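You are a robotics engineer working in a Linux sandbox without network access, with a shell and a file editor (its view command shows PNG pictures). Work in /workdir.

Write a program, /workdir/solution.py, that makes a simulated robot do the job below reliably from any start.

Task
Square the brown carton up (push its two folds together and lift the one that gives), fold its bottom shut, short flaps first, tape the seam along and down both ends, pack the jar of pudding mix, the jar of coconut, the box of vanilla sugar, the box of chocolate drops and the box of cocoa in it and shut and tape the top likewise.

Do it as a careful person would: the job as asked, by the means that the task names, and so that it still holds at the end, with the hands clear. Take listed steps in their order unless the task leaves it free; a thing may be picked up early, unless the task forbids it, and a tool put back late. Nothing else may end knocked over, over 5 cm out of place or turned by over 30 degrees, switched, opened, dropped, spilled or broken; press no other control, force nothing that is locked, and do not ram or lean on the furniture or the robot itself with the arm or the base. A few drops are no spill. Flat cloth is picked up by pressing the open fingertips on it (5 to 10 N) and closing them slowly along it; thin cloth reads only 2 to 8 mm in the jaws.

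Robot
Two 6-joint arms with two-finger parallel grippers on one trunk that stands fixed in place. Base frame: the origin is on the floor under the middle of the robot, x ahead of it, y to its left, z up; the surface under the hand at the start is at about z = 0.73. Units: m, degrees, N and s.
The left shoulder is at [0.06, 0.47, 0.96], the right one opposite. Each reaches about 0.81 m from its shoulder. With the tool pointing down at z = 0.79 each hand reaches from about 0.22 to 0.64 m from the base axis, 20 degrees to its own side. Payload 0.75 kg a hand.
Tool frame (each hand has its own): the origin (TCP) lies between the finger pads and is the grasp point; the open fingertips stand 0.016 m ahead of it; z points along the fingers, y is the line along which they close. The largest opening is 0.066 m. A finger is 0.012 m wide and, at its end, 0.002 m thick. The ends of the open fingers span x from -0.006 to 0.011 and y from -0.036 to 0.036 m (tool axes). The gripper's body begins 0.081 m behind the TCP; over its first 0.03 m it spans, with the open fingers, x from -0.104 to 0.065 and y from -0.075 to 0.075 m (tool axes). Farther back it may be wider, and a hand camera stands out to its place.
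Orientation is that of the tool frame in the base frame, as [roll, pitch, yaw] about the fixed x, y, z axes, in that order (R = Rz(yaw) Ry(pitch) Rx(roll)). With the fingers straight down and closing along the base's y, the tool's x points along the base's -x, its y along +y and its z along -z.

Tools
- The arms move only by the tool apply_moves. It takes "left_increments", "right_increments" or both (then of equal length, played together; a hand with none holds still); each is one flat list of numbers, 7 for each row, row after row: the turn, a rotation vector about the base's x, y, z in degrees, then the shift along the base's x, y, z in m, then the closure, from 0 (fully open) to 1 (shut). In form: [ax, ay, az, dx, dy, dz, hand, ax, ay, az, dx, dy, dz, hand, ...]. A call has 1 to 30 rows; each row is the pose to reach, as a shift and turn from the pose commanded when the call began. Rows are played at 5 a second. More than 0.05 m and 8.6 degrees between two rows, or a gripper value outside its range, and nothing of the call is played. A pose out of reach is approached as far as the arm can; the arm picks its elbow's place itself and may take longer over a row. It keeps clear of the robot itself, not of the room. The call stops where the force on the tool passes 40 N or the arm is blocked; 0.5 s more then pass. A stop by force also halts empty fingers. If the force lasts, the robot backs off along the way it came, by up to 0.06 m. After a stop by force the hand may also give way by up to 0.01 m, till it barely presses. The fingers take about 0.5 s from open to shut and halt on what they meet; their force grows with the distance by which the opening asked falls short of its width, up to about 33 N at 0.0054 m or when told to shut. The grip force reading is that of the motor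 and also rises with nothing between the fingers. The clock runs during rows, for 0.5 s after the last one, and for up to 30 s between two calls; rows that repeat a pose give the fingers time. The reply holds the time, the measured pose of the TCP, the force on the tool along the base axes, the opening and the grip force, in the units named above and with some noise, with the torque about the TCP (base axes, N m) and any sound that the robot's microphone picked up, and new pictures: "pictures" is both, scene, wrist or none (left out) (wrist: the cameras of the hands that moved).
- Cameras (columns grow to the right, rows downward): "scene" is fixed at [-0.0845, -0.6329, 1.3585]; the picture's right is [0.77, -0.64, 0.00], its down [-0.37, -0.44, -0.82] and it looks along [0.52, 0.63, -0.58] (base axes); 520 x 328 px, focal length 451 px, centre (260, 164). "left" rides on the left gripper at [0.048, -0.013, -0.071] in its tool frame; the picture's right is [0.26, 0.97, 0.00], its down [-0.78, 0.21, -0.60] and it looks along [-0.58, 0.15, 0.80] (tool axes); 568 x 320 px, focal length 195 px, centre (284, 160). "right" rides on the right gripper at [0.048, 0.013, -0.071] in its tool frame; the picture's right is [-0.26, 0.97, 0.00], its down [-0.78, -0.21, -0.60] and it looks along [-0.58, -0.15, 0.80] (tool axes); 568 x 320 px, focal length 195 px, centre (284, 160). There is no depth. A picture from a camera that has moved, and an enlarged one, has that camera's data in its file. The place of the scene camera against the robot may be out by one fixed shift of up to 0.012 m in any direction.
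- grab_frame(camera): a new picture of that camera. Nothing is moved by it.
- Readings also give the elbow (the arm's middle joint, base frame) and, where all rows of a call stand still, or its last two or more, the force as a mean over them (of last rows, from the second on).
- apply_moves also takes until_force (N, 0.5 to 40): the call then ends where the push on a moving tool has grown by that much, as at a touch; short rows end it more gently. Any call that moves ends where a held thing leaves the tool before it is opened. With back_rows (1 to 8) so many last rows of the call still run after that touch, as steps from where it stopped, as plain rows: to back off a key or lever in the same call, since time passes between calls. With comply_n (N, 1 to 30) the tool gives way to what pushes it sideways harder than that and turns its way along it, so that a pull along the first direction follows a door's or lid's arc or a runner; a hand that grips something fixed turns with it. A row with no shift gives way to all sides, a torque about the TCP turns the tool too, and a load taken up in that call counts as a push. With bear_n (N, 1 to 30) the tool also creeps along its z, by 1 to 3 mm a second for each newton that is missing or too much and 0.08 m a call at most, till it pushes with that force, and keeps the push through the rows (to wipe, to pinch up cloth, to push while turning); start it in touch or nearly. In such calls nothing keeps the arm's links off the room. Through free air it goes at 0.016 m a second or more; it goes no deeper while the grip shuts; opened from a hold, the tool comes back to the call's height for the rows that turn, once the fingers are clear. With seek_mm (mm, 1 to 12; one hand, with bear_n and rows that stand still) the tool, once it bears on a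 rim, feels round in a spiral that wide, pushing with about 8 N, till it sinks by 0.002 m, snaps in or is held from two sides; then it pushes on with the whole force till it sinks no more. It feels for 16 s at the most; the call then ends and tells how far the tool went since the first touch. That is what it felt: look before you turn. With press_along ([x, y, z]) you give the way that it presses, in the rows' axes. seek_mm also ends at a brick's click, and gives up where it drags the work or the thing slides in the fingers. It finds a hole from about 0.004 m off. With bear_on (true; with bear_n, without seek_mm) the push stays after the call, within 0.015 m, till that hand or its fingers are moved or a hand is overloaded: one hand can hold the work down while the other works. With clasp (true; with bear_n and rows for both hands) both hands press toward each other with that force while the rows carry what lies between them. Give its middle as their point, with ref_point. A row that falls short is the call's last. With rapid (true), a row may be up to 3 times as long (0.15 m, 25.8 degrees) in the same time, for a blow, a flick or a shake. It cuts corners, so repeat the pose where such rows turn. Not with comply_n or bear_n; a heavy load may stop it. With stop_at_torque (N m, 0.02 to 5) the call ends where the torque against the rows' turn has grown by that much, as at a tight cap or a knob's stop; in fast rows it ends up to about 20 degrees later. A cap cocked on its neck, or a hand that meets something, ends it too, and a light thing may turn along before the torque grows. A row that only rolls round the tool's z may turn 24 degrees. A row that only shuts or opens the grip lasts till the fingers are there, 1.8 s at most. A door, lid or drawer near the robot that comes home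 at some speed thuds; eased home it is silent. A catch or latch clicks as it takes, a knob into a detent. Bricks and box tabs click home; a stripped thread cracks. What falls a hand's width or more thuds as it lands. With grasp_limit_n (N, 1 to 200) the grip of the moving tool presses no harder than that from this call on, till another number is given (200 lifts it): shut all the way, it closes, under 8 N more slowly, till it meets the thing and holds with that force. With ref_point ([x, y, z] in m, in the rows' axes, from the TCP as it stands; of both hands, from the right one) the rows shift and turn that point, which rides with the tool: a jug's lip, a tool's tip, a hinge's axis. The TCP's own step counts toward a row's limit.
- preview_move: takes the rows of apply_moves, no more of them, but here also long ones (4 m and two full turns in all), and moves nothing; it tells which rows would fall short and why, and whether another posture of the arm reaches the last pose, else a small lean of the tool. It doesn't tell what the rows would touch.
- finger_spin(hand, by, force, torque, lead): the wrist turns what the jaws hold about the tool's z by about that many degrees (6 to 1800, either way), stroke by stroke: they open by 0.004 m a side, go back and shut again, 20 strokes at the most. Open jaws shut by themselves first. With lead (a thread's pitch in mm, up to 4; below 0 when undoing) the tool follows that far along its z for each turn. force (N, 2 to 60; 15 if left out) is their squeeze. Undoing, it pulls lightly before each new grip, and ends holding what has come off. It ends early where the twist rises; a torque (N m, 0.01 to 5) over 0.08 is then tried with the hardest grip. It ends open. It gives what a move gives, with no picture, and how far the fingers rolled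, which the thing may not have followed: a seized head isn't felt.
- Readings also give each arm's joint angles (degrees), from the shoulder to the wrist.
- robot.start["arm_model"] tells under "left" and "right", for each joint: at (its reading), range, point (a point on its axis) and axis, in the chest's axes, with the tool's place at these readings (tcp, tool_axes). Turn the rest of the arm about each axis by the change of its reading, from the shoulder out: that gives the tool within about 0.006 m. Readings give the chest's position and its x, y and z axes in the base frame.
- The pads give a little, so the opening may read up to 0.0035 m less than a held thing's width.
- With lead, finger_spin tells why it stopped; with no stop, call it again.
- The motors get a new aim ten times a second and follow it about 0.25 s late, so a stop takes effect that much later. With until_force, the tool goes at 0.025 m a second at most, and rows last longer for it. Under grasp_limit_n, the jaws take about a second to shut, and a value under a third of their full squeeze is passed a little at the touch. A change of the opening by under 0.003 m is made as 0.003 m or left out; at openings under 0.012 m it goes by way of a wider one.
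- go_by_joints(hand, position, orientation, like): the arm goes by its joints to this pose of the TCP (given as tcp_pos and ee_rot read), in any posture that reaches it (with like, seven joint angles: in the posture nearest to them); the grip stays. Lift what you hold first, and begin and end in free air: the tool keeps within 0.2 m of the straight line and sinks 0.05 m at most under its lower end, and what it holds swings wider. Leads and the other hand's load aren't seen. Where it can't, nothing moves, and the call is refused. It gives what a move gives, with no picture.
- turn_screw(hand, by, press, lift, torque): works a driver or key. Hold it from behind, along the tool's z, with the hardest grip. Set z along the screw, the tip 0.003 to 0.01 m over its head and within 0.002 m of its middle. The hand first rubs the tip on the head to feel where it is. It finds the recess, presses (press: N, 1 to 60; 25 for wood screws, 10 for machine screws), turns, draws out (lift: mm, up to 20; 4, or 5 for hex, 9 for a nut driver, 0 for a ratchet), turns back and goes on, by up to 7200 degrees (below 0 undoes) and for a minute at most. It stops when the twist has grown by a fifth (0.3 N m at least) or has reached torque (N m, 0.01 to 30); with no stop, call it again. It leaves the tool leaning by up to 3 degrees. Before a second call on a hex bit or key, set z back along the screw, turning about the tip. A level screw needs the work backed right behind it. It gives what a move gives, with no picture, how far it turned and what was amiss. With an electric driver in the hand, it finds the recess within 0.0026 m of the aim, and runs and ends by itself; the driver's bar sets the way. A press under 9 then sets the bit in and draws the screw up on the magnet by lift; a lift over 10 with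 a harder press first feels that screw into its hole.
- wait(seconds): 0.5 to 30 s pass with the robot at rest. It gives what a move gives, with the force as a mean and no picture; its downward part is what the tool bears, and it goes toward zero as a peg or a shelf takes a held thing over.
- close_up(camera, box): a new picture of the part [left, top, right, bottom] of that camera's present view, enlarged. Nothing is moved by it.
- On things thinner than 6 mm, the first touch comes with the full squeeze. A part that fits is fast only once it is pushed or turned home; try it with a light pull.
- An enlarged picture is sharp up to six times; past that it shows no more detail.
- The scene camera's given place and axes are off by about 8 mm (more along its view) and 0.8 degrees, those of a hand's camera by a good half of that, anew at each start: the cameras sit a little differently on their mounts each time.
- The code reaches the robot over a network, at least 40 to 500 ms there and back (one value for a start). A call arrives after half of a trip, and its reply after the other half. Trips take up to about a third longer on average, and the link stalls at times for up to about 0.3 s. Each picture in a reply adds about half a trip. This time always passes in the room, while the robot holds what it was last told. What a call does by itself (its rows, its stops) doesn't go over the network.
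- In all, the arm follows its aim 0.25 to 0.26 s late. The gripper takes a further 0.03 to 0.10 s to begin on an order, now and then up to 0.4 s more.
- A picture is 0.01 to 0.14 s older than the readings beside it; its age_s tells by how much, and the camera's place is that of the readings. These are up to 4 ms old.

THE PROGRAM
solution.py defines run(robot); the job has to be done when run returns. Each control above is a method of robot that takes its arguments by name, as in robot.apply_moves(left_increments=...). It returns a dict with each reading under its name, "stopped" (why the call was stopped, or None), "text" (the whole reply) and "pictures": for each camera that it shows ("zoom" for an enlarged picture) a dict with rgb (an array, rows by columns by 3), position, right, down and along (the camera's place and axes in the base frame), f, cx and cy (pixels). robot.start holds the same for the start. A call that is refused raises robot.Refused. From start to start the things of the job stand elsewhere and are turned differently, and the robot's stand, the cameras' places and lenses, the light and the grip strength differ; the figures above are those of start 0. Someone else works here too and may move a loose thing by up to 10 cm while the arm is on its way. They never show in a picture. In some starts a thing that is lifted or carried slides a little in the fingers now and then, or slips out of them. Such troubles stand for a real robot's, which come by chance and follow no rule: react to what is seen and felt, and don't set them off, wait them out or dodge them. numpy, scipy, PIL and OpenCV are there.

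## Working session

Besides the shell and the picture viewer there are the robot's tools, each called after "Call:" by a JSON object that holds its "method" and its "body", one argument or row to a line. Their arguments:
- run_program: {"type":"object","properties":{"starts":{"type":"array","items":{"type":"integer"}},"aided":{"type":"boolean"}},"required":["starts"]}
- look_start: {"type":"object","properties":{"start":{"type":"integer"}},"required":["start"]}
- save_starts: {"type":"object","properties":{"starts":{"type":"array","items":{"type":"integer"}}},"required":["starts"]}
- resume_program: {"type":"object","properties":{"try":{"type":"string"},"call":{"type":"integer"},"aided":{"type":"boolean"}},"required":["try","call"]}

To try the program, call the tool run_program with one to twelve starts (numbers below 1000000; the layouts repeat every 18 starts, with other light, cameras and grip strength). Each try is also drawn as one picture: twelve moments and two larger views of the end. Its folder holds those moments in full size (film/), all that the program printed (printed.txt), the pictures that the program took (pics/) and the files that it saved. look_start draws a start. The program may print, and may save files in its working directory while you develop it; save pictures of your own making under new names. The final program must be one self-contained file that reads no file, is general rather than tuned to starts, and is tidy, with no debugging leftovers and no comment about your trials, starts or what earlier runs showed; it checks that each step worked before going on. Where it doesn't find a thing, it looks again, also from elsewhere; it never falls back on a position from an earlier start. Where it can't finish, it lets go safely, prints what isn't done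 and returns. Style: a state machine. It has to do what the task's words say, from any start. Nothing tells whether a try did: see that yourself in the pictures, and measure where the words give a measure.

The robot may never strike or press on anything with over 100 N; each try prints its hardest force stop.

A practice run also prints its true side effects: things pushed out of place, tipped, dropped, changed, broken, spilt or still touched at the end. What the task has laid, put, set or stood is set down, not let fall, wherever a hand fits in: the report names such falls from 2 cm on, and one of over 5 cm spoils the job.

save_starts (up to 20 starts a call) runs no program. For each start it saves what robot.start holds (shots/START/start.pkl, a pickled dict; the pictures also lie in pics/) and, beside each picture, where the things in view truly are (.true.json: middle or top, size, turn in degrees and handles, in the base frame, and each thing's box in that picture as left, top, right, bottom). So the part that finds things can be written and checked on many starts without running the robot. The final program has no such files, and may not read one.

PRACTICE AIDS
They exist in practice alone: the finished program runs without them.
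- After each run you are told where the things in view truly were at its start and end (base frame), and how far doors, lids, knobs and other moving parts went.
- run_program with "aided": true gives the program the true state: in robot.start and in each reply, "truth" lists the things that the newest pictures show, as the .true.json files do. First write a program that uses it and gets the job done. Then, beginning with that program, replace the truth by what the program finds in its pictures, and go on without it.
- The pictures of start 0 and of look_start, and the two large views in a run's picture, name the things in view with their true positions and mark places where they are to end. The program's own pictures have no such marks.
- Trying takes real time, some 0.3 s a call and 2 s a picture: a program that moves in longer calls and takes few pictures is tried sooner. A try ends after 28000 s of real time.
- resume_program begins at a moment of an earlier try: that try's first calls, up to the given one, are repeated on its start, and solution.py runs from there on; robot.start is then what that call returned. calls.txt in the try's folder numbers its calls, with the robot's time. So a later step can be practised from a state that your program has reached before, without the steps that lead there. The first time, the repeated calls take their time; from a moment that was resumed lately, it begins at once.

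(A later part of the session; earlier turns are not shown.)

```bash
cd /workdir; cat base.py kin.py rig.py
```

```text
import numpy as np, json, pickle
from scipy.spatial.transform import Rotation as Rot
np.set_printoptions(precision=4,suppress=True,linewidth=200)
def rotv(v): return Rot.from_rotvec(np.radians(np.asarray(v,float))).as_matrix()
def rvec(R): return np.degrees(Rot.from_matrix(R).as_rotvec())
def rpy(a): return Rot.from_euler('xyz',a,degrees=True).as_matrix()
def Rz(a): return rotv([0,0,a])
def Ry(a): return rotv([0,a,0])
def Rx(a): return rotv([a,0,0])
DOWN=np.diag([-1.,1,-1])
def unit(v): v=np.asarray(v,float); return v/np.linalg.norm(v)
def frame(z,y):
    z=unit(z); y=np.asarray(y,float); y=unit(y-z*(y@z)); return np.column_stack([np.cross(y,z),y,z])
class Bot:
    def __init__(s,robot):
        s.r=robot; s.last=robot.start; s.cmd={}; s.grip={'left':0.,'right':0.}; s.log=[]
        for h in ('left','right'): s.cmd[h]=s.pose(h)
    def pose(s,h): return np.array(s.last[h+'_tcp_pos'],float),rpy(s.last[h+'_ee_rot'])
    def take(s,r):
        s.last={**s.last,**r}; return r
    def path(s,h,wps,step=0.03,turn=6):
        p,R=s.cmd[h]; g=s.grip[h]; out=[]
        for w in wps:
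            q=np.array(w[0],float) if w[0] is not None else p; Q=w[1] if w[1] is not None else R; g2=w[2] if len(w)>2 else g
            rv=rvec(Q@R.T); n=max(1,int(np.ceil(max(np.linalg.norm(q-p)/step,np.linalg.norm(rv)/turn))))
            for i in range(1,n+1): out.append((p+(q-p)*i/n,rotv(rv*i/n)@R,g2))
            p,R,g=q,Q,g2
        return out
    def play(s,rows,**kw):
        n=max(len(v) for v in rows.values())
        rows={h:v+[v[-1]]*(n-len(v)) for h,v in rows.items()}
        pics=kw.pop('pictures','none')
        for a in range(0,n,30):
            args={}
            for h,v in rows.items():
                p0,R0=s.cmd[h]
                args[h+'_increments']=[float(x) for p,R,g in v[a:a+30] for x in (*rvec(R@R0.T),*(p-p0),g)]
            r=s.take(s.r.apply_moves(**args,pictures=pics if a+30>=n else 'none',**kw))
            for h,v in rows.items():
                p,R,g=v[a:a+30][-1]; s.cmd[h]=(p,R); s.grip[h]=g
            if r['stopped']:
                print('STOP',r['stopped'])
                for h in rows: s.cmd[h]=s.pose(h)
                break
        return r
    def move(s,h,wps,step=0.03,turn=6,**kw): return s.play({h:s.path(h,wps,step,turn)},**kw)
    def show(s,h,tag=''):
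        p,R=s.pose(h); c,C=s.cmd[h]
        print(tag,h,'t',s.last['clock'],'p',p,'err',p-c,np.round(rvec(R@C.T),1),'F',s.last[h+'_wrist_force'],'op',s.last[h+'_opening'],'q',s.last[h+'_joint angles'])
def tr(r,pat='carton',short=True):
    out=[]
    for t in r.get('truth',[]):
        if pat in t['name'] and 'inside' not in t['name'] and 'leaflet' not in t['name']:
            n=''.join(w[0] if w not in('back','bottom') else w[:2] for w in t['name'].replace('brown carton','').split()) or 'C'
            out.append(f"{n}={t['now']:.1f}" if 'now' in t else f"{n}:{t['centre']} yaw {t.get('yaw')} tilt {t.get('tilt')}")
    return ' '.join(sorted(out))
def thing(r,name):
    for t in r.get('truth',[]):
        if t['name']==name: return t
CAM={'left':np.array([0.048,-0.013,-0.071]),'right':np.array([0.048,0.013,-0.071])}
def zoom(robot,cam,pic,P,half):
    d=np.asarray(P)-pic['position']; z=d@pic['along']; u=pic['cx']+pic['f']*(d@pic['right'])/z; v=pic['cy']+pic['f']*(d@pic['down'])/z
    h=half*pic['f']/z; H,W=pic['rgb'].shape[:2]
    box=[int(max(0,u-h*1.6)),int(max(0,v-h)),int(min(W,u+h*1.6)),int(min(H,v+h))]
    try: return robot.close_up(camera=cam,box=box)
    except robot.Refused as e: print(e)
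def aim(h,tgt,yaw,el,dist):
    a=Rz(yaw)@np.array([np.cos(np.radians(el)),0,-np.sin(np.radians(el))])
    R=Rz(yaw)@Ry(-(90-el)+15)@DOWN
    return tgt-a*dist-R@CAM[h],R
sn=lambda a:np.sin(np.radians(a)); cs=lambda a:np.cos(np.radians(a))
def angs(r):
    o={}
    for t in r.get('truth',[]):
        if 'now' in t and 'carton' in t['name']:
            w=t['name'].split()[2:]; o[w[0][0]+('w' if w[1]=='wall' else w[1][0].upper())]=t['now']
    if 'bw' in o: o['w']=round(180-o.pop('bw'),1)
    for k in ('lw','rw'):
        if k in o: o['w']=o.pop(k)
    return ' '.join(f'{k}={v}' for k,v in sorted(o.items()) if abs(v)>0.25 or k=='w')
from base import *
LU,OFF,LF,LT=0.305941,11.3099,0.3,0.1997
LIM=np.array([[-175,175],[-104,70],[2,178],[-175,175],[-105,126],[-175,175]],float)
SG={'left':-1,'right':1}
SH={'left':np.array([0.06,0.47,0.96]),'right':np.array([0.06,-0.47,0.96])}
T0=np.array([[0,0,1],[0,1,0],[-1,0,0]],float)   # tool axes in the last link's axes
def fk(h,q,full=False):
    s=SG[h]; R=Rz(s*q[0]); e=SH[h]+R@Ry(q[1]+OFF)@[0,0,LU]
    R=R@Ry(q[1]+q[2]-90); w=e+R@[LF,0,0]
    R=R@Rx(s*q[3])@Ry(q[4])@Rx(s*q[5]); p=w+R@[LT,0,0]
    return (p,R@T0,e,w) if full else (p,R@T0)
def ik(h,p,R,near=None,flip=None):
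    s=SG[h]; w=np.asarray(p)-R[:,2]*LT-SH[h]; r=np.hypot(w[0],w[1]); d=np.linalg.norm(w)
    if d>LU+LF-1e-4: return None
    hd=np.degrees(np.arctan2(w[1],w[0]))
    a=np.degrees(np.arccos((LU**2+d*d-LF**2)/(2*LU*d))); b=np.degrees(np.arccos((LU**2+LF**2-d*d)/(2*LU*LF)))
    q2=np.degrees(np.arctan2(r,w[2]))-a-OFF; q3=180-b+OFF
    M=(Rz(hd)@Ry(q2+q3-90)).T@R@T0.T
    q5=np.degrees(np.arccos(np.clip(M[0,0],-1,1))); q4=np.degrees(np.arctan2(M[1,0],-M[2,0])); q6=np.degrees(np.arctan2(M[0,1],M[0,2]))
    wrap=lambda a:(a+180)%360-180
    c=[np.array([s*hd,q2,q3,s*q4,q5,s*q6]),np.array([s*hd,q2,q3,wrap(s*q4+180),-q5,wrap(s*q6+180)])]
    if flip is not None: return c[flip]
    if near is None: return min(c,key=lambda q:abs(q[3]))
    for q in c: q[[3,5]]=near[[3,5]]+wrap(q[[3,5]]-near[[3,5]])
    return min(c,key=lambda q:np.abs(q-near).sum())
def margin(q): return -99 if q is None else float(min((q-LIM[:,0]).min(),(LIM[:,1]-q).min()))
def q6(r,h): q=r[h+'_joint angles']; return np.array([q[0],q[1],*q[3:]])
class KBot(Bot):
    def play(s,rows,**kw):
        for h,v in rows.items():
            q=q6(s.last,h); worst=(99,None)
            for p,R,g in v:
                n=ik(h,p,R,q)
                if margin(n)<worst[0]: worst=(margin(n),n,p)
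                if n is not None: q=n
            if worst[0]<2: print('MARGIN',h,worst)
        r=Bot.play(s,rows,**kw)
        for h in rows:
            e=np.linalg.norm(s.pose(h)[0]-s.cmd[h][0])
            if e>0.025: print('FAR',h,s.pose(h)[0]-s.cmd[h][0],r['text'][:300])
        return r
def tip(p,R,g=1): return (p-R@[0.002,0,0.016],R,g)
def jac(h,q):
    p,R=fk(h,q); J=np.zeros((6,6))
    for j in range(6):
        d=np.array(q,float); d[j]+=0.01; p2,R2=fk(h,d)
        J[:3,j]=(p2-p)/np.radians(0.01); J[3:,j]=rvec(R2@R.T)/0.01
    return J
def rot(axis,deg):
    c,s=np.cos(np.radians(deg)),np.sin(np.radians(deg)); i,j=(axis+1)%3,(axis+2)%3
    M=np.eye(3); M[i,i]=M[j,j]=c; M[j,i]=s; M[i,j]=-s; return M
def chain(h,q):
    s=SG[h]; R1=rot(2,s*q[0]); e=SH[h]+R1@rot(1,q[1]+OFF)[:,2]*LU
    R3=R1@rot(1,q[1]+q[2]-90); w=e+R3[:,0]*LF; R4=R3@rot(0,s*q[3]); R6=R4@rot(1,q[4])@rot(0,s*q[5]); p=w+R6[:,0]*LT
    ax=np.array([[0,0,s],R1[:,1],R1[:,1],s*R3[:,0],R4[:,1],s*R6[:,0]]); arm=p-np.array([SH[h],SH[h],e,w,w,w])
    return p,R6@T0,np.vstack([np.cross(ax,arm).T*np.radians(1000),ax.T]),e,w
def follow(h,p,R,q0):
    """joints for the pose, near q0; the forearm roll is damped near the wrist singularity"""
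    q=ik(h,p,R,q0)
    if q is None or (abs(q[3]-q0[3])<12 and abs(q[4])>3): return q
    q=q0.copy(); D=np.diag([0,0,0,0.12,0,0])
    for _ in range(6):
        p1,R1,J,_,_=chain(h,q)
        q=q+np.linalg.lstsq(np.vstack([J,D]),np.r_[(p-p1)*1000,rvec(R@R1.T),D@(q0-q)],rcond=None)[0]
    return q
from kin import *
L,R_='left','right'
PLAY=np.array([0.2,0.9,0.5,0.33,0.38,0.3]); SAG=np.array([0,1.2,0.2,0,0.1,0])
Z=np.array([0,0,1.]); SOFT=np.array([0.25,0.2,0.2,0.75,0.5,5.5])
class Arm:
    push=np.zeros(3); point=np.zeros(3)
    def __init__(s,h,r):
        s.h=h; s.grip=0.; s.bias=-SAG.copy(); s.sync(r)
    def sync(s,r):
        s.q=q6(r,s.h); s.sent=(np.array(r[s.h+'_tcp_pos']),rpy(r[s.h+'_ee_rot'])); s.way=np.zeros(6); s.p,s.R=s.sent
    def aim(s,q):
        s.way=np.clip(s.way+(q-s.q)/0.15,-1,1); s.q=q
        _,R,J,_,_=chain(s.h,q); torque=s.push@J[:3]/np.radians(1000)+np.cross(R@s.point,s.push)@J[3:]
        return fk(s.h,q+s.way*PLAY+s.bias+SOFT*torque)
class Rig:
    def __init__(s,robot):
        s.r=robot; s.last=dict(robot.start); s.arm={h:Arm(h,robot.start) for h in SG}; s.pics={}; s.log=[]
    def take(s,r):
        s.last.update(r); s.pics.update(r.get('pictures') or {}); return r
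    def pose(s,h): return np.array(s.last[h+'_tcp_pos'],float),rpy(s.last[h+'_ee_rot'])
    def force(s,h): return np.array(s.last[h+'_wrist_force'])
    def jump(s,h,p,R,flip=None,q=None):
        a=s.arm[h]
        if q is None: q=ik(h,p,R,a.q if flip is None else None,flip)
        if margin(q)<2: print('JUMP MARGIN',h,q)
        e=Rot.from_matrix(R).as_euler('xyz',degrees=True)
        r=s.take(s.r.go_by_joints(hand=h,position=[float(x) for x in p],orientation=[float(x) for x in e],like=[float(x) for x in (q[0],q[1],0,*q[2:])]))
        if r['stopped']: print('STOP',r['stopped']); a.sync(r); return r
        a.q=q6(r,h); a.way=np.zeros(6); a.sent=a.p,a.R=np.array(p,float),R
        return r
    def split(s,rows):
        out={h:[] for h in rows}; at={h:s.arm[h].sent for h in rows}
        for i in range(len(next(iter(rows.values())))):
            d={h:(v[i][0]-at[h][0],rvec(v[i][1]@at[h][1].T)) for h,v in rows.items()}
            n=int(max(max(np.linalg.norm(dp)/0.048,np.linalg.norm(rv)/8.3) for dp,rv in d.values()))+1
            for h,(dp,rv) in d.items():
                out[h]+=[(at[h][0]+dp*k/n,rotv(rv*k/n)@at[h][1],rows[h][i][2]) for k in range(1,n+1)]; at[h]=rows[h][i][:2]
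        return out
    def send(s,rows,pictures='none',**kw):
        rows=s.split(rows); n=len(next(iter(rows.values())))
        for k in range(0,n,30):
            args={}
            for h,v in rows.items():
                p0,R0=s.arm[h].sent
                args[h+'_increments']=[float(x) for p,R,g in v[k:k+30] for x in (*rvec(R@R0.T),*(p-p0),g)]
            r=s.take(s.r.apply_moves(**args,pictures=pictures if k+30>=n else 'none',**kw))
            for h,v in rows.items():
                s.arm[h].sent=v[k:k+30][-1][:2]
                if not r['stopped']: s.log.append((h,s.arm[h].sent,q6(r,h),r[h+'_wrist_force'],r[h+'_torque']))
            if 'as far as the arm can' in r['text']:
                print('SHORT',r['text'].split('as far as the arm can')[1][:160]); r['stopped']=r['stopped'] or 'short'
            if r['stopped']:
                print('STOP',r['stopped'][:150])
                for h in rows: s.arm[h].sync(r)
                break
        return r
    def go(s,*keys,step=0.025,turn=5,fine=0,**kw):
        """keys: dicts hand -> (p,R[,grip])"""
        hands=[h for h in SG if any(h in k for k in keys)]; rows={h:[] for h in hands}; low=99
        for key in keys:
            ends={}; pushes={}; n=key.get('rows',1)
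            for h in hands:
                a=s.arm[h]; w=key.get(h,(None,None))
                p=a.p if w[0] is None else np.array(w[0],float); R=a.R if w[1] is None else w[1]
                if len(w)>2: a.grip=w[2]
                rv=rvec(R@a.R.T); ends[h]=(a.p,a.R,p-a.p,rv); a.p,a.R=p,R; pushes[h]=(a.push,np.array(w[3] if len(w)>3 else np.zeros(3),float))
                n=max(n,int(np.ceil(max(np.linalg.norm(ends[h][2])/key.get('step',step),np.linalg.norm(rv)/turn))))
            for i in range(1,n+1):
                for h in hands:
                    a=s.arm[h]; p0,R0,dp,rv=ends[h]; p,R=p0+dp*i/n,rotv(rv*i/n)@R0
                    q=follow(h,p,R,a.q); f0,f1=pushes[h]; a.push=f0+(f1-f0)*i/n
                    if margin(q)<min(low,2): low=margin(q); bad=(h,q,p)
                    rows[h].append((*(a.aim(q) if q is not None else (p,R)),a.grip))
        if low<2: print('MARGIN',bad)
        r=s.send(rows,**({**kw,'pictures':'none'} if fine else kw))
        for i in range(fine):
            if r['stopped']: break
            r=s.trim(hands,pictures=kw.get('pictures','none') if i==fine-1 else 'none')
        for h in hands:
            if np.linalg.norm(s.pose(h)[0]-s.arm[h].p)>0.025: print('FAR',h,s.pose(h)[0]-s.arm[h].p)
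        return r
    def swing(s,goals,speed=1.0,**kw):
        """goals: hand -> list of joint vectors"""
        rows={}
        for h,qs in goals.items():
            a=s.arm[h]; rows[h]=[]
            for q in qs:
                q0=a.q; T=[fk(h,q0+(q-q0)*t) for t in np.linspace(0,1,11)]
                d=max(max(np.linalg.norm(x[0]-y[0])/0.03,np.linalg.norm(rvec(x[1]@y[1].T))/6) for x,y in zip(T,T[1:]))*10
                n=int(np.ceil(max(d,np.abs(q-q0).max()/10,1)/speed))
                rows[h]+=[(*a.aim(q0+(q-q0)*i/n),a.grip) for i in range(1,n+1)]
            a.p,a.R=fk(h,a.q)
        n=max(len(v) for v in rows.values())
        r=s.send({h:v+v[-1:]*(n-len(v)) for h,v in rows.items()},**kw)
        for h in goals:
            if np.abs(q6(r,h)-s.arm[h].q).max()>6: print('SWING OFF',h,q6(r,h),s.arm[h].q)
        return r
    def trim(s,hands,**kw):
        rows={}
        for h in hands:
            a=s.arm[h]; e=np.clip(a.q-q6(s.last,h),-2,2)
            a.bias=a.bias+e*0.6; a.way=np.clip(a.way+np.where(np.abs(e)>0.15,np.sign(e),0),-1,1)
            rows[h]=[(*a.aim(a.q),a.grip)]
        return s.send(rows,**kw)
    def err(s,h):
        p,R=s.pose(h); return np.r_[(p-s.arm[h].p)*1000,rvec(R@s.arm[h].R.T)].round(1)
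    def look(s,cam): return s.take(s.r.grab_frame(camera=cam))
```

```bash
cd /workdir; cat col.py nav.py vis.py; cat solution.py
```

```text
from kin import *
Z=np.array([0,0,1.])
def _hand(op):
    s=[]
    for zz in np.arange(0.012,-0.08,-0.008):
        w=0.002+(0.016-zz)*0.28
        for sg in (-1,1): s.append([0.002,sg*(op/2+w/2),zz,max(w/2,0.006+0.06*(0.016-zz))])
    for y in np.linspace(-0.058,0.058,7):
        for x in (-0.01,0.01): s.append([x,y,-0.096,0.019])
    for x,zz in ((-0.05,-0.115),(-0.068,-0.105),(-0.087,-0.105),(-0.08,-0.125)):
        for y in (-0.008,0.008): s.append([x,y,zz,0.02])
    for y in (-0.013,0.013): s+=[[0.05,y,-0.078,0.017],[0.04,y,-0.098,0.02]]
    for zz in (-0.13,-0.16,-0.2): s.append([0,0,zz,0.04])
    return np.array(s)
def hand(p,R,op=0.):
    s=_hand(op); return np.c_[p+s[:,:3]@R.T,s[:,3]]
def arm(h,q,op=0.):
    p,R,e,w=fk(h,q,True); t=np.linspace(0,1,8)[:,None]
    return np.vstack([hand(p,R,op),np.c_[w+(e-w)*t,np.full(8,0.038)],np.c_[SH[h]+(e-SH[h])*t,np.full(8,0.04)]])
def gap(a,b): return (np.linalg.norm(a[:,None,:3]-b[None,:,:3],axis=2)-a[:,None,3]-b[None,:,3]).min()
def boxgap(a,c,G,half):
    d=np.abs((a[:,:3]-c)@G)-half
    return (np.linalg.norm(np.maximum(d,0),axis=1)+np.minimum(d.max(1),0)-a[:,3]).min()
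GP=np.array([-0.047,-0.0176,-0.005]); GR=Ry(-53)@DOWN@Rz(180); ROL=np.array([0.141,-0.050,0])
def gunspheres():
    s=[[x,-0.0176,0,0.016] for x in np.linspace(-0.14,-0.03,8)]
    for zz in (-0.014,0.014):
        s+=[[0.033+0.038*cs(a),0.01+0.038*sn(a),zz,0.016] for a in range(0,360,30)]
        s+=[[0.141,-0.05,zz,0.0125],[0.12,-0.037,zz,0.013],[0.1,-0.025,zz,0.014],[0.13,-0.025,zz,0.008]]
    return np.array(s)
GS=gunspheres()
def gunpose(roller,T,pitch):
    x=-T*cs(pitch)-Z*sn(pitch); y=-T*sn(pitch)+Z*cs(pitch); G=np.column_stack([x,y,np.cross(x,y)])
    return roller+G@(GP-ROL),G@GR
def gun(p,R):
    G=R@GR.T; return np.c_[p+(GS[:,:3]-GP)@G.T,GS[:,3]]
def tool(az,el,roll):
    """pointing along azimuth az, el below the horizontal; roll 0: camera underneath (DOWN tilted forward)"""
    return Rz(az)@Ry(el-90)@DOWN@Rz(roll)
def prong(S,al,H,sg,ai,li,hi,rho,w,psi=10,el=45):
    """sg=+1: hand at the +t end; one fingertip at (ai,li,hi) on the short flap, the other outside the long flap"""
    t=np.array([cs(al),sn(al),0]); n=np.array([-sn(al),cs(al),0]); A=-sg*t; Lat=sg*n
    o=S+sg*t*0.111-Lat*0.0767+Z*H; P=o+A*ai+Lat*li+Z*(0.002+hi)
    R=tool(np.degrees(np.arctan2(A[1],A[0]))-psi,el,rho); d=R[:,1]; O=P+d*w-o-Z*0.002
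    return (P+d*w/2-R@[0.002,0,0.016],R,1-w/0.066),(O@A,O@Lat,O[2],np.degrees(np.arctan2(O@Lat,O[2])+np.arcsin(0.004/np.hypot(O@Lat,O[2]))),np.hypot(O@Lat,O[2]))
from rig import *
from col import *
import time,os
TABLE=0.73
FIXED=[(np.array([0.5,0,0.5]),np.eye(3),np.array([1,2,0.225])),(np.array([0.0,0,0.6]),np.eye(3),np.array([0.15,1,0.23]))]
def box(c,yaw,half): return (np.array(c,float),Rz(yaw),np.array(half,float))
class Nav(Rig):
    def __init__(s,robot):
        Rig.__init__(s,robot); s.world={}; s.gun=False; s.keep={}; s.t0=time.time()
        for h in SG: s.arm[h].grip=float(np.clip(1-s.last[h+'_opening']/0.066,0,1)) if s.last[h+'_grasp_force']<5 else 1.
        f='/workdir/ck/%.1f_%.4f.pkl'%(s.last['clock'],s.last['right_tcp_pos'][0])
        if os.path.exists(f): s.arm,s.world,s.gun,s.keep=pickle.load(open(f,'rb')); print('checkpoint')
    def save(s): pickle.dump((s.arm,s.world,s.gun,s.keep),open('/workdir/ck/%.1f_%.4f.pkl'%(s.last['clock'],s.last['right_tcp_pos'][0]),'wb'))
    def body(s,h,q):
        A=arm(h,q,0.066*(1-s.arm[h].grip))[:-6]
        return np.vstack([A,gun(*fk(h,q))]) if s.gun and h==R_ else A
    def room(s,h,q,other):
        A=s.body(h,q)
        return min(gap(A[::2],other[::2])-0.01,*[boxgap(A,*o) for o in FIXED+list(s.world.values())])
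    def plan(s,h,q0,q1,want=0.03):
        o=R_ if h==L else L; other=s.body(o,s.arm[o].q); rng=np.random.default_rng(0)
        r0,r1=s.room(h,q0,other),s.room(h,q1,other); p0,p1=fk(h,q0)[0],fk(h,q1)[0]
        if min(r0,r1)<0: print('TIGHT',h,round(r0,3),round(r1,3))
        def free(a,c):
            n=int(np.abs((c-a)/[4,4,4,8,8,10]).max())+1
            for k in rng.permutation(n):
                q=a+(c-a)*(k+0.5)/n; p=fk(h,q)[0]
                need=min(want,r0-0.003+0.2*np.linalg.norm(p-p0),r1-0.003+0.2*np.linalg.norm(p-p1))
                if s.room(h,q,other)<need: return False
            return True
        if free(q0,q1): return [q1]
        C=[]
        for i in range(400):
            d=rng.normal(size=6)*[15,15,20,20,20,20]*(0.5+i/300)+[0,-12,0,0,0,0]; k=rng.uniform(0.1,0.9)
            via=[q0+(q1-q0)*k+d] if i%2 else [q0+d*0.7+(q1-q0)*0.1,q1+d*0.7-(q1-q0)*0.1]
            P=[q0,*via,q1]
            if min(margin(q) for q in via)>5 and min(q[4] for q in via)>10: C.append((sum(np.abs((a-c)*[2,2,2,1,1,1]).max() for a,c in zip(P,P[1:])),i,P))
        for _,i,P in sorted(C):
            if all(free(a,c) for a,c in zip(P,P[1:])): return P[1:]
        raise RuntimeError('no way')
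    def travel(s,h,p,R,g=None,q=None,**kw):
        a=s.arm[h]
        if g is not None: a.grip=g
        if q is None: q=ik(h,p,R,flip=0)
        if margin(q)<2: print('TRAVEL MARGIN',h,q)
        return s.swing({h:s.plan(h,a.q,q)},speed=1.3,**kw)
    def anchor(s,h):
        a=s.arm[h]; s.jump(h,a.p,a.R); a.bias=-SAG.copy()
import numpy as np, json, cv2
from PIL import Image, ImageDraw
def load(path):
    path=path.replace('.png','')
    c=json.load(open(path+'.json')); c['rgb']=np.array(Image.open(path+'.png').convert('RGB'))
    for k in ('position','right','down','along'): c[k]=np.array(c[k],float)
    return c
def proj(c,P):
    d=np.asarray(P,float)-c['position']; z=d@c['along']
    return np.stack([c['cx']+c['f']*(d@c['right'])/z,c['cy']+c['f']*(d@c['down'])/z],-1)
def ray(c,u,v): 
    d=c['along']+c['right']*(u-c['cx'])/c['f']+c['down']*(v-c['cy'])/c['f']; return d/np.linalg.norm(d)
def hit(c,u,v,z):
    d=ray(c,u,v); return c['position']+d*(z-c['position'][2])/d[2]
def ortho(c,o,ex,ey,xr,yr,res=0.0005,grid=0.01,gain=1.0):
    xs=np.arange(xr[0],xr[1],res); ys=np.arange(yr[1],yr[0],-res)
    X,Y=np.meshgrid(xs,ys); P=np.asarray(o)+X[...,None]*np.asarray(ex)+Y[...,None]*np.asarray(ey)
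    uv=proj(c,P).astype(np.float32)-0.5
    im=cv2.remap(c['rgb'],uv[...,0],uv[...,1],cv2.INTER_CUBIC)
    im=Image.fromarray(np.clip(im*gain,0,255).astype(np.uint8)); d=ImageDraw.Draw(im,'RGBA')
    if grid:
        for x in np.arange(np.ceil(xr[0]/grid),xr[1]/grid)*grid:
            u=(x-xr[0])/res; m=round(x/grid)%5==0; d.line([u,0,u,im.height],fill=(0,255,255,110 if m else 40))
            if m: d.text((u+2,2),'%.0f'%(x*1000),fill=(255,255,0))
        for y in np.arange(np.ceil(yr[0]/grid),yr[1]/grid)*grid:
            v=(yr[1]-y)/res; m=round(y/grid)%5==0; d.line([0,v,im.width,v],fill=(0,255,255,110 if m else 40))
            if m: d.text((2,v+2),'%.0f'%(y*1000),fill=(255,255,0))
    return im
import sys,time; sys.path.insert(0,'/workdir')
from st import *
def run(robot):
    b=Nav(robot); stamp(b,0); b.gun=True; b.arm[R_].grip=1
    S,G=seat(b); al=yaw_of(G); standing(b,S,al,0.18); T,n,_=G.T; H=0.178; E=0.126
    b.anchor(R_); t=Taper(b,S,al,H,-0.007); t.off=np.array([-0.002,-0.005,0.013])
    def see(tag,P):
        rep(b,tag); zoom(robot,'scene',b.pics['scene'],P,0.11)
    b.go({L:(b.arm[L].p-T*0.04+z*0.004,None)},{L:(b.arm[L].p-T*0.04-z*0.006,None)},step=0.008)
    t.to(-0.14,-0.052,78); m=t.to(-0.135,-0.052,78)
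    for i in range(8):
        m0=m; m=t.to(m[0],-0.05,78,(2.5,0),(0,1,1),tag='seek')
        if m[0]-m0[0]<0.001 and i: break
    a0=m[0]; F=6.5; m=t.to(a0+0.006,-0.05,78,(F,0),(0,1,1),tag='press',rows=3)
    while m[2]<0.025:
        m=t.to(a0+0.008,m[2]+(0.01 if m[2]<-0.012 else 0.004),78,(F,0),(0,1,1),tag='wall')
        if m[2]<-0.002: a1=m[0]
        elif m[0]>a1+0.01: break
    see('up',S+z*H-T*0.1)
    m=t.to(m[0]+0.01,m[2]+0.003,78,(3,-2),(0,1,0),tag='edge')
    pit=lambda a: round(np.interp(a,[-0.07,0.09],[78,32]))
    def top(end):
        nonlocal m
        while m[0]<end: a=m[0]+0.02; m=t.to(a,m[2],pit(a),(1.5,-F),(0.5,1,0),tag='top')
    top(-0.075); see('mid',S+z*H-T*0.05)
    b.go(up(b,L,0.04),{L:(b.arm[L].p+z*0.05+T*0.07-n*0.06,None)},step=0.012)
    RL=tool(al+120,45,0); P=lambda h: tip(S-n*0.052-T*0.02+z*(H+h),RL)
    top(0.03)
    b.travel(L,*P(0.04)); b.go({L:P(0.01)},{L:P(-0.018)},step=0.008); see('rehold',S+z*H)
    top(0.085); h0=m[2]
    while m[2]>h0-0.005 and m[0]<0.16: m=t.to(m[0]+0.008,h0,32,(0,-F),(0.3,1,0),tag='far')
    t.off[0]=0; a0=m[0]-0.006
    m=t.to(a0,m[2],32,(-4,-2),(0,1,0),tag='round',rows=2)
    while m[2]>h0-0.06: m=t.to(max(m[0],a0-0.02),m[2]-0.01,32,(-F,0),(0,1,1),tag='down')
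    see('down',S+z*H+T*0.1)
    for p in (40,48,56,64): m=t.to(m[0],m[2],p,(-3,0),(0,1,1),tag='cut')
    t.to(0.15,-0.05,50,step=0.015); t.to(0.17,-0.05,50,step=0.015); t.to(0.17,0.1,50,step=0.02); b.go(up(b,L,0.04))
    pickle.dump(b.log,open('log.pkl','wb'))
    b.travel(L,[0.35,0.2,1.05],DOWN); see('clear',S+z*H+T*0.05)
    b.travel(R_,*aim(R_,S-T*0.11+z*(H-0.03)+n*0.1,al-30,35,0.3)); rep(b,'view',R_)
```

```bash
cd /workdir; cat st.py; cat out.sh zm.py lay.py mont.py
```

```text
from rig import *
z=Z; TABLE=0.73
def low(p,R,op):  # the tip of the finger on the -y side at p
    return (p-R@[0.002,-op/2,0.016],R,1-op/0.066)
def model(th):
    d=np.array([0,-cs(th),sn(th)]); n=np.array([0,sn(th),cs(th)]); h=np.array([0,0,0.0035]); V=np.array([0,0.11,0])
    return {'front':(h/2,-Z,0.0505),'back':(h*1.5+0.15*d,Z,0.0505),'left':(h+V+0.075*d+0.00175*n,n,0.047),'right':(h-V+0.075*d-0.00175*n,-n,0.047)}
TH=[2.]
def true_pose(r):
    T={t['name'][13:]:t for t in r['truth'] if t['name'].startswith('brown carton ') and 'now' in t}
    for k in ('left wall','right wall','back wall'):
        if k in T: TH[0]=180-T[k]['now'] if k=='back wall' else T[k]['now']
    M=model(TH[0]); A=[]; B=[]; U=np.array([1.,0,0])
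    for k,t in T.items():
        w=k.split(); c,n,e=M[w[0]]
        if w[1]=='wall': A.append(c); B.append(t['centre']); continue
        sg=1 if w[1]=='top' else -1
        A+=[c+sg*e*U,c+sg*(e+0.0375*cs(t['now']))*U-n*0.0375*sn(t['now'])]; B+=[t['pivot'],t['centre']]
    A=np.array(A); B=np.array(B); G=Rot.align_vectors(B-B.mean(0),A-A.mean(0))[0].as_matrix()
    return B.mean(0)-G@A.mean(0),G
def fr(b):
    C,G=true_pose(b.look('scene')); C[2]=TABLE; return C,Rz(np.degrees(np.arctan2(G[1,0],G[0,0])))
def rep(b,tag,cam='scene'):
    r=b.look(cam); b.save()
    try: C,G=true_pose(r); M=C+G@(model(TH[0])['front'][0]+model(TH[0])['back'][0])/2; s=f'mid {M.round(3)} u {G[:,0].round(2)} v {G[:,1].round(2)}'
    except Exception: s=''
    print(tag,angs(r),'|',s,'FL',b.force(L).round(),'FR',b.force(R_).round(),b.err(L)[:3].round(),b.err(R_)[:3].round())
def up(b,h,d): return {h:(b.arm[h].p+z*d,None)}
def drag(b,C1,yaw):
    C,G=fr(b); G1=Rz(yaw); o=np.array([0,-0.11,0.])
    b.jump(R_,C+G@o+z*0.12,G@DOWN)
    b.go({R_:(C+G@o+z*0.04,G@DOWN,0)},{R_:(C+G@o+z*0.015,None),'step':0.008},{R_:(C1+G1@o+z*0.015,G1@DOWN),'step':0.012},{R_:(C1+G1@o+z*0.12,None)})
def pry(b):
    C,G=fr(b); u,v,_=G.T; P=lambda a,c,h: C+G@[a,c,h]; V=0.02
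    RL=frame(u*sn(30)-v*sn(15)-z*0.83,u); RR=frame(v*cs(52)-z*sn(52),v)
    b.jump(L,*tip(P(-0.14,V,0.1),RL)[:2]); b.jump(R_,*tip(P(-0.112,-0.275,0.08),RR)[:2])
    b.go({L:tip(P(-0.14,V,0.015),RL)},{L:tip(P(-0.14,V,-0.003),RL),'step':0.005})
    zl=b.pose(L)[0][2]; dz=zl-tip(P(0,0,0),RL)[0][2]; print('dz',dz)
    b.go({L:tip(P(-0.137,V,dz+0.009),RL)},{L:tip(P(-0.133,V,dz+0.0055),RL)},step=0.004); print('over',b.pose(L)[0][2]-zl)
    b.go({L:tip(P(-0.121,V,dz+0.0055),RL)},step=0.004); print('push',b.pose(L)[0][2]-zl)
    b.go({L:tip(P(-0.123,V,dz-0.011),RL)},step=0.004); print('pin',b.pose(L)[0][2]-zl)
    C,G=fr(b); u,v,_=G.T
    b.go({R_:tip(P(-0.112,-0.275,0.015),RR)},{R_:tip(P(-0.112,-0.275,0.0),RR),'step':0.005},{R_:tip(P(-0.112,-0.25,0.001),RR),'step':0.005}); rep(b,'under')
    arc=lambda th,bias=0.018: {R_:tip(P(-0.110,-0.11-0.15*cs(th)+bias,0.15*sn(th)-0.008),RR)}
    b.go(arc(10),arc(20),arc(30),step=0.006); rep(b,30)
    b.go(arc(40),step=0.006); rep(b,40)
    b.go(arc(50),step=0.006); rep(b,50)
    b.go(arc(40,0.01),arc(30,0.0),arc(25,-0.02),{R_:tip(P(-0.11,-0.28,0.12),RR)},step=0.01); rep(b,'back')
    b.go({L:tip(P(-0.14,V,0.012),RL)},{L:tip(P(-0.16,V,0.06),RL)},{L:tip(P(-0.16,V+0.05,0.16),RL)},step=0.012); rep(b,'free')
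def square(b,legs):
    C,G=fr(b); u,v,_=G.T; P=lambda a,c,h: C+G@[a,c,h]
    hl=lambda el: frame(-v*cs(el)-z*sn(el),v)
    RL=hl(52); RR=frame(v*cs(72)-z*sn(72),v)
    b.jump(L,*tip(P(0,0.13,0.12),RL)[:2]); b.jump(R_,*low(P(0,-0.28,0.12),RR,0.066)[:2])
    def right(th):
        top=0.007+0.15*sn(th); s=0.02
        y=-0.11-0.15*cs(th)-0.0035*sn(th)+s/np.tan(np.radians(max(th,72)))
        return low(P(0,y+np.interp(th,[15,30,90,110],[0.005,0.012,0.006,0.003]),top-s+np.interp(th,[60,90],[0.0,-0.012])),RR,0.066)
    def left(th):
        k=np.interp(th,[92,100],[0,1])
        return tip(P(0,0.111+0.05*k,-0.003+0.02*k),RL)
    a=legs[0]
    b.go({L:tip(P(0,0.125,0.0),RL),R_:low(P(0,-0.272,0.15*sn(a)-0.013),RR,0.066)},step=0.015)
    b.go({L:left(a),R_:right(a)},step=0.006); rep(b,'set')
    for a,e in zip(legs,legs[1:]):
        b.go(*[{L:left(t),R_:right(t)} for t in np.linspace(a,e,int(abs(e-a)/3)+1)[1:]]); rep(b,e)
    b.go({L:tip(P(0,0.17,0.1),RL),R_:(b.arm[R_].p-v*0.02+z*0.04,None)},{R_:(b.arm[R_].p-v*0.08+z*0.08,None)}); rep(b,'free')
def overbend(b,th0,th1,hold):
    C,G=fr(b); u,v,_=G.T; P=lambda a,c,h: C+G@[a,c,h]
    RR=frame(v*cs(72)-z*sn(72),v)
    def right(th,dz):
        top=0.007+0.15*sn(th); s=0.02
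        y=-0.11-0.15*cs(th)-0.0035*sn(th)+s/np.tan(np.radians(max(th,72)))
        return {R_:low(P(0,y,top-s+dz),RR,0.066)}
    b.go(right(th0-4,0.03)); b.go(right(th0-2,0),right(th0,-0.012),*[right(t,-0.014) for t in np.arange(th0+2,th1+1,3)],step=0.008); rep(b,th1)
    if hold: b.r.wait(seconds=hold); rep(b,'held')
    b.go(*[right(t,-0.005) for t in np.arange(th1,85,-4)],right(80,0.01),right(78,0.04)); rep(b,'free')
def stand(b,S,yaw):
    C,G=fr(b); u,v,_=G.T; P=lambda a,c,h: C+G@[a,c,h]
    vm=-0.15*cs(TH[0]); R0=frame(u,-z); p0=P(-0.10,vm,0.1555)
    q=ik(R_,p0-u*0.06,R0,flip=0); print(q)
    b.go(up(b,R_,0.1)); b.jump(R_,p0-u*0.06+z*0.06,R0,q=ik(R_,p0-u*0.06+z*0.06,R0,q))
    b.go({R_:(p0-u*0.06,R0,0.3)},{R_:(p0,R0),'step':0.015},fine=1); b.go({R_:(None,None,1),'rows':3}); print('open',b.last['right_opening'])
    y0=np.degrees(np.arctan2(u[1],u[0])); p1=S+Rz(yaw)@[0.077,0,0]; keys=[]
    for a in np.arange(5,91,5):
        k=a/90; p=p0+(p1-p0)*k; p[2]=TABLE+0.2255*sn(a)+0.1555*cs(a)+0.015
        keys.append({R_:(p,Rz((yaw-y0)*k)@rotv(v*a)@R0)})
    b.go(*keys[:9]); rep(b,'half'); b.go(*keys[9:]); rep(b,'hang')
    b.go(up(b,R_,-0.017),step=0.005); rep(b,'down'); b.go({R_:(None,None,0.4),'rows':3},up(b,R_,0.06)); rep(b,'stood')
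def seat(b):
    """centre on the table and axes (x along the seam) of the standing carton"""
    C,G=true_pose(b.look('scene')); M=C+G@(model(TH[0])['front'][0]+model(TH[0])['back'][0])/2
    a=np.degrees(np.arctan2(G[1,1],G[0,1])); a=a%180
    return np.array([M[0],M[1],TABLE]),Rz(a)
def shorts(b,legs,H=0.1725):
    S,G=seat(b); t=G[:,0]; side={L:1,R_:-1}
    def pose(h,f,r=0.052):
        e=side[h]*t; d=-e*sn(f)+z*cs(f); n=e*cs(f)+z*sn(f)
        el=np.interp(f,[0,90,135],[45,55,62])
        return tip(S+e*0.11+z*H+d*r+n*0.005,frame(-e*cs(el)-z*sn(el),e*side[h]))
    for h in side:
        p,R,g=pose(h,-25); b.jump(h,p+z*0.06,R)
    b.go({h:pose(h,-25) for h in side}); a=-25
    for e,hold in legs:
        b.go(*[{h:pose(h,f) for h in side} for f in np.linspace(a,e,int(abs(e-a)/8)+2)[1:]]); a=e
        if hold: b.r.wait(seconds=hold)
        rep(b,e)
from nav import *
def stamp(b,tag): print('TIME',tag,'sim',b.last['clock'],'real',round(time.time()-b.t0))
def standing(b,S,al,top=0.252): b.world['carton']=box([S[0],S[1],TABLE+top/2],al,[0.115,0.08,top/2])
def yaw_of(G): return np.degrees(np.arctan2(G[1,0],G[0,0]))
def twist(b,S1,al1,H=0.176):
    S,G=seat(b); al=yaw_of(G); standing(b,S,al)
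    g=lambda S,al,h: (S+Rz(al)@[0,0.077,H+0.055+h],Rz(al)@DOWN)
    b.travel(R_,*g(S,al,0.05),0.3); b.go({R_:g(S,al,0)},fine=1); b.go({R_:(None,None,1),'rows':3})
    b.go({R_:g(S,al,0.005)},*[{R_:g(S+(S1-S)*k,al+(al1-al)*k,0.006)} for k in (0.25,0.5,0.75,1)],{R_:g(S1,al1,-0.002)},step=0.015)
    b.go({R_:(None,None,0.4),'rows':3},{R_:g(S1,al1,0.06)}); standing(b,S1,al1); rep(b,'twisted')
def longs(b,legs,H=0.176):
    S,G=seat(b); al=yaw_of(G); t,n,_=G.T; side={L:-1,R_:1}; standing(b,S,al,H+0.076)
    RT={L:tool(al+120,45,0),R_:tool(al-90,50,0)}
    def pose(h,f,r=0.052):
        e=side[h]*n; d=-e*sn(f)+z*cs(f); m=e*cs(f)+z*sn(f)
        return tip(S+e*0.077+z*H+d*r+m*np.interp(f,[0,90],[0.005,-0.004]),RT[h])
    for h in side: b.travel(h,*pose(h,-30))
    b.trim(list(side)); rep(b,'there'); a=-30
    for e,hold in legs:
        b.go(*[{h:pose(h,f) for h in side} for f in np.linspace(a,e,int(abs(e-a)/8)+2)[1:]]); a=e
        if hold: b.r.wait(seconds=hold)
        rep(b,e)
def prongs(b,H=0.1728,hold=6):
    S,G=seat(b); al=yaw_of(G); side={L:1,R_:-1}; standing(b,S,al,H+0.079)
    K=lambda *a: {h:prong(S,al,H,sg,*a)[0] for h,sg in side.items()}
    for h,w in K(-0.035,0.018,0.075,25,0.066).items(): b.travel(h,*w)
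    b.go(K(0.025,0.026,0.022,25,0.066),step=0.015,fine=1); rep(b,'astride')
    b.go(K(0.03,0.028,-0.006,35,0.066),step=0.008); rep(b,'shorts')
    b.go(K(0.03,0.04,-0.006,48,0.066),K(0.03,0.052,-0.006,54,0.066),step=0.006); rep(b,30)
    b.go(K(0.03,0.062,-0.004,58,0.06),K(0.025,0.066,0,62,0.055),step=0.006); rep(b,55)
    b.go(K(-0.014,0.072,-0.008,70,0.066),step=0.008); rep(b,'out')
    b.go(K(-0.014,0.078,-0.03,70,0.066),K(-0.014,0.08,-0.048,70,0.066),step=0.008); rep(b,'down')
    b.r.wait(seconds=hold)
    b.go(K(-0.02,0.07,0.0,70,0.066),K(-0.06,0.05,0.06,60,0.066)); rep(b,'free')
def hold(b,S,al,H,x=0.085):
    t=Rz(al)[:,0]; R=tool(al+180,42,0); P=lambda h,w: tip(S+t*x+z*(H+h),R,1-w/0.066)
    b.travel(L,*P(0.075,0.066)); b.go({L:P(0.045,0.066)},fine=1)
    b.go({L:P(0.025,0.06)},{L:P(0.01,0.04)},{L:P(-0.008,0.028)},step=0.006); rep(b,'held')
def getgun(b):
    b.travel(R_,[0.42,-0.55,0.95],DOWN,0); g=thing(b.look('right'),'red tape gun'); print(g)
    G=Rz(g['yaw']); p=np.array(g['centre'])+G@GP; b.home=(p,G)
    for dy in (0,4,-4,8,-8):
        R=Rz(dy)@G@Ry(6)@GR; qs=[ik(R_,p+z*h,R,flip=0) for h in (0,0.05,0.1)]
        if max(abs(q[3]) for q in qs)<166 and np.ptp([q[3] for q in qs])<90: break
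    print(dy,qs); b.world['gun']=box(g['centre'],g['yaw'],[0.16,0.065,0.03])
    b.travel(R_,p+z*0.07,R,0.2); b.go({R_:(p+z*0.03,R)},fine=1); b.go({R_:(p,R)},step=0.01,fine=1); print(b.err(R_))
    b.go({R_:(None,None,1),'rows':3}); b.go(up(b,R_,0.1),step=0.012,pictures='wrist'); b.gun=True; del b.world['gun']
    print('gun',b.last['right_opening'],thing(b.last,'red tape gun'),b.pose(R_)[0])
def spread(b,H=0.1728):
    S,G=seat(b); al=yaw_of(G); t,n,_=G.T; standing(b,S,al,H+0.079)
    RR=Rz(al-90)@DOWN; RL=tool(al+145,46,-28); RY=tool(al-90,50,0)
    W=lambda h,w,y=0.021: tip(S+n*y+z*(H+h),RR,1-w/0.066)
    def at(e,f,r,x,soft):
        d=-e*sn(f)+z*cs(f); m=e*cs(f)+z*sn(f)
        return S+t*x+e*0.077+z*(H+0.003)+d*r+m*0.004+np.interp(f,[0,25],[0,1])*(-e*cs(f)*soft-z*sn(f)*0.01)
    X=lambda f,w=0.066,dn=0,r=0.047: low(at(-n,f,r,0.035,0.024)+n*dn,RL,w)
    Y=lambda f,dn=0: tip(at(n,f,0.058,0.02,0.008)+n*dn,RY)
    b.travel(R_,*W(0.09,0.04,0.004)); b.travel(L,*X(-25))
    b.go({R_:W(0.03,0.04,0.004)},fine=1); b.go({R_:W(0.0,0.04,0.004)},{R_:W(0.0,0.04)},step=0.01); b.go({R_:W(0.0,0.066)}); b.go({R_:W(-0.021,0.066)},step=0.006); rep(b,'down')
    b.go(*[{L:X(f,r=0.057)} for f in (-16,-8,0,8,16,24,32,40,48,56,64,72,78)]); rep(b,78)
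    b.r.wait(seconds=4)
    b.go(*[{L:X(f,r=0.057)} for f in (64,50)],{L:X(38,r=0.057),R_:W(-0.012,0.066)},{L:X(26),R_:W(-0.008,0.066)},{L:X(12)}); rep(b,12)
    b.go({R_:W(-0.005,0.04)},{R_:W(0.11,0.04,0.004)}); rep(b,'out')
    b.travel(R_,*Y(-30)); b.go({R_:Y(-10)},{R_:Y(2),L:X(22)},step=0.01); rep(b,'there')
    b.go(*[{L:X(f),R_:Y(8)} for f in (30,40,50,60)]); rep(b,60)
    b.go(*[{L:X(f),R_:Y(np.interp(f,[70,95],[8,-2]))} for f in (70,80,90,100)],{L:X(100,0.056)}); rep(b,100); print(b.last['left_opening'])
    b.go(*[{R_:Y(f),L:X(100,0.056,np.interp(f,[0,20],[0,0.014]))} for f in (4,10,16,24,32)]); rep(b,32)
    b.go(*[{R_:Y(f),L:X(100,0.056,0.014*cs(f))} for f in (40,48,56,64)]); rep(b,64)
    b.go(*[{R_:Y(f),L:X(100,0.056,0.014*cs(f))} for f in (72,80,90,95)]); rep(b,95)
    b.r.wait(seconds=8)
    b.go({L:X(100,0.066)},{L:X(80),R_:Y(80)},{L:X(65),R_:Y(65)},{L:X(50),R_:Y(50)},{L:X(30),R_:Y(30)},step=0.012); b.go({h:(b.arm[h].p+z*0.07,None) for h in SG}); rep(b,'free')
def tapes(b,tag,cam='scene'):
    rep(b,tag,cam); r=b.last
    print('    ',[t for t in r['truth'] if 'tape' in t['name']])
def heard(r): return ''.join(l[6:] for l in r['text'].split('\n') if l.startswith('heard'))
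class Taper:
    def __init__(s,b,S,al,H,side=0.):
        s.b=b; s.G=Rz(al); s.o=S+z*H+s.G[:,1]*side; s.off=np.zeros(3)
    def at(s):
        p,R=s.b.pose(R_); Gg=R@GR.T; return (p+Gg@(ROL-GP)-s.o)@s.G
    def to(s,a,h,pitch,press=(0,0),learn=(1,1,1),step=0.008,tag='',rows=1):
        b=s.b; want=np.array([a,0,h]); b.arm[R_].point=GR.T@(ROL-GP); q0=b.arm[R_].q
        r=b.go({R_:(*gunpose(s.o+s.G@(want+s.off),s.G[:,0],pitch),1,s.G@[press[0],0,press[1]]),'rows':rows},step=step,turn=3); m=s.at()
        s.off+=0.6*(want-m)*learn; q=q6(r,R_)
        print('  ',tag,'want',(want*1000).round(),'at',(m*1000).round(),'off',(s.off*1000).round(),'p',pitch,'Tq',round(np.array(r['right_torque'])@s.G[:,1],2),'dq',(q-ik(R_,*b.arm[R_].sent,q)).round(1)[3:],'op',b.last['right_opening'],heard(r))
        return m
cut -c1-${2:-220} $(ls -d /workdir/runs/* | tail -1)/printed.txt | tail -${1:-60}
import sys,glob
from PIL import Image
d=sorted(glob.glob('/workdir/runs/*'))[-1] if len(sys.argv)<3 else glob.glob('/workdir/runs/'+sys.argv[2]+'*')[0]
fs=sorted(glob.glob(d+'/pics/*'+sys.argv[1]+'.png'))[-12:]; print([f.split('/')[-1] for f in fs])
c=3 if len(fs)>4 else 2; w=1260//c; h=w*10//16
M=Image.new('RGB',(w*c,h*((len(fs)+c-1)//c)))
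for i,f in enumerate(fs): M.paste(Image.open(f).convert('RGB').resize((w,h),Image.LANCZOS).point(lambda v:min(255,v*1.4)),(w*(i%c),h*(i//c)))
M.save('/workdir/view/m.png')
import json,glob,numpy as np,cv2,pickle
from vis import *
from base import *
def truth(s):
    T={}
    for f in glob.glob(f'shots/{s}/pics/*.true.json'):
        d=json.load(open(f))
        for t in (d if isinstance(d,list) else d.get('things',d)): T[t['name']]=t
    return T
if __name__=='__main__':
    ims=[]
    for s in range(18):
        T=truth(s); c=load(f'shots/{s}/pics/000_scene')
        im=np.array(ortho(c,[0,0,0.73],[0,-1,0],[1,0,0],(-0.55,0.85),(0.05,0.95),res=0.0035,grid=0))
        im=np.clip(im*(150/np.percentile(im,80)),0,255).astype(np.uint8)
        for x in np.arange(0.1,1,0.1): cv2.line(im,(0,int((0.95-x)/0.0035)),(6,int((0.95-x)/0.0035)),(255,255,0))
        for y in (-0.47,0,0.47): cv2.circle(im,(int((0.55-y)/0.0035),int((0.95-0.06)/0.0035)),3,(0,255,255),-1)
        cv2.circle(im,(int((0.55-0)/0.0035),int((0.95-0.4)/0.0035)),2,(0,255,0),-1)
        cv2.putText(im,str(s),(8,16),0,0.6,(255,255,0),2); ims.append(im)
        t=T['brown carton inside']; G=Rz(t['yaw']+90); C=np.array([*t['top'][:2],0])+0.045*G[:,0]
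        g=T.get('red tape gun'); lf=[v for k,v in T.items() if 'leaflet' in k]
        print(s,C[:2].round(3),t['yaw']+90,'gun',g and (g['centre'][:2],g['yaw']),'leaf',lf and (lf[0]['centre'][:2],lf[0].get('yaw'),lf[0].get('size')))
    ims+= [ims[0]*0]*2
    Image.fromarray(np.vstack([np.hstack(ims[i:i+4]) for i in range(0,20,4)])).save('view/a.png')
import sys
from PIL import Image, ImageDraw
def mont(paths,out,cols=2,scale=1.0,labels=None):
    ims=[Image.open(p).convert('RGB') for p in paths]
    ims=[i.resize((int(i.width*scale),int(i.height*scale)),Image.LANCZOS) for i in ims]
    w=max(i.width for i in ims);h=max(i.height for i in ims)
    rows=(len(ims)+cols-1)//cols
    M=Image.new('RGB',(w*cols,h*rows))
    d=ImageDraw.Draw(M)
    for k,i in enumerate(ims):
        M.paste(i,((k%cols)*w,(k//cols)*h))
        d.text(((k%cols)*w+3,(k//cols)*h+3),labels[k] if labels else '/'.join(paths[k].split('/')[-3:]),fill=(255,255,0))
    M.save(out)
if __name__=='__main__':
    mont(sys.argv[4:],sys.argv[1],int(sys.argv[2]),float(sys.argv[3]))
```

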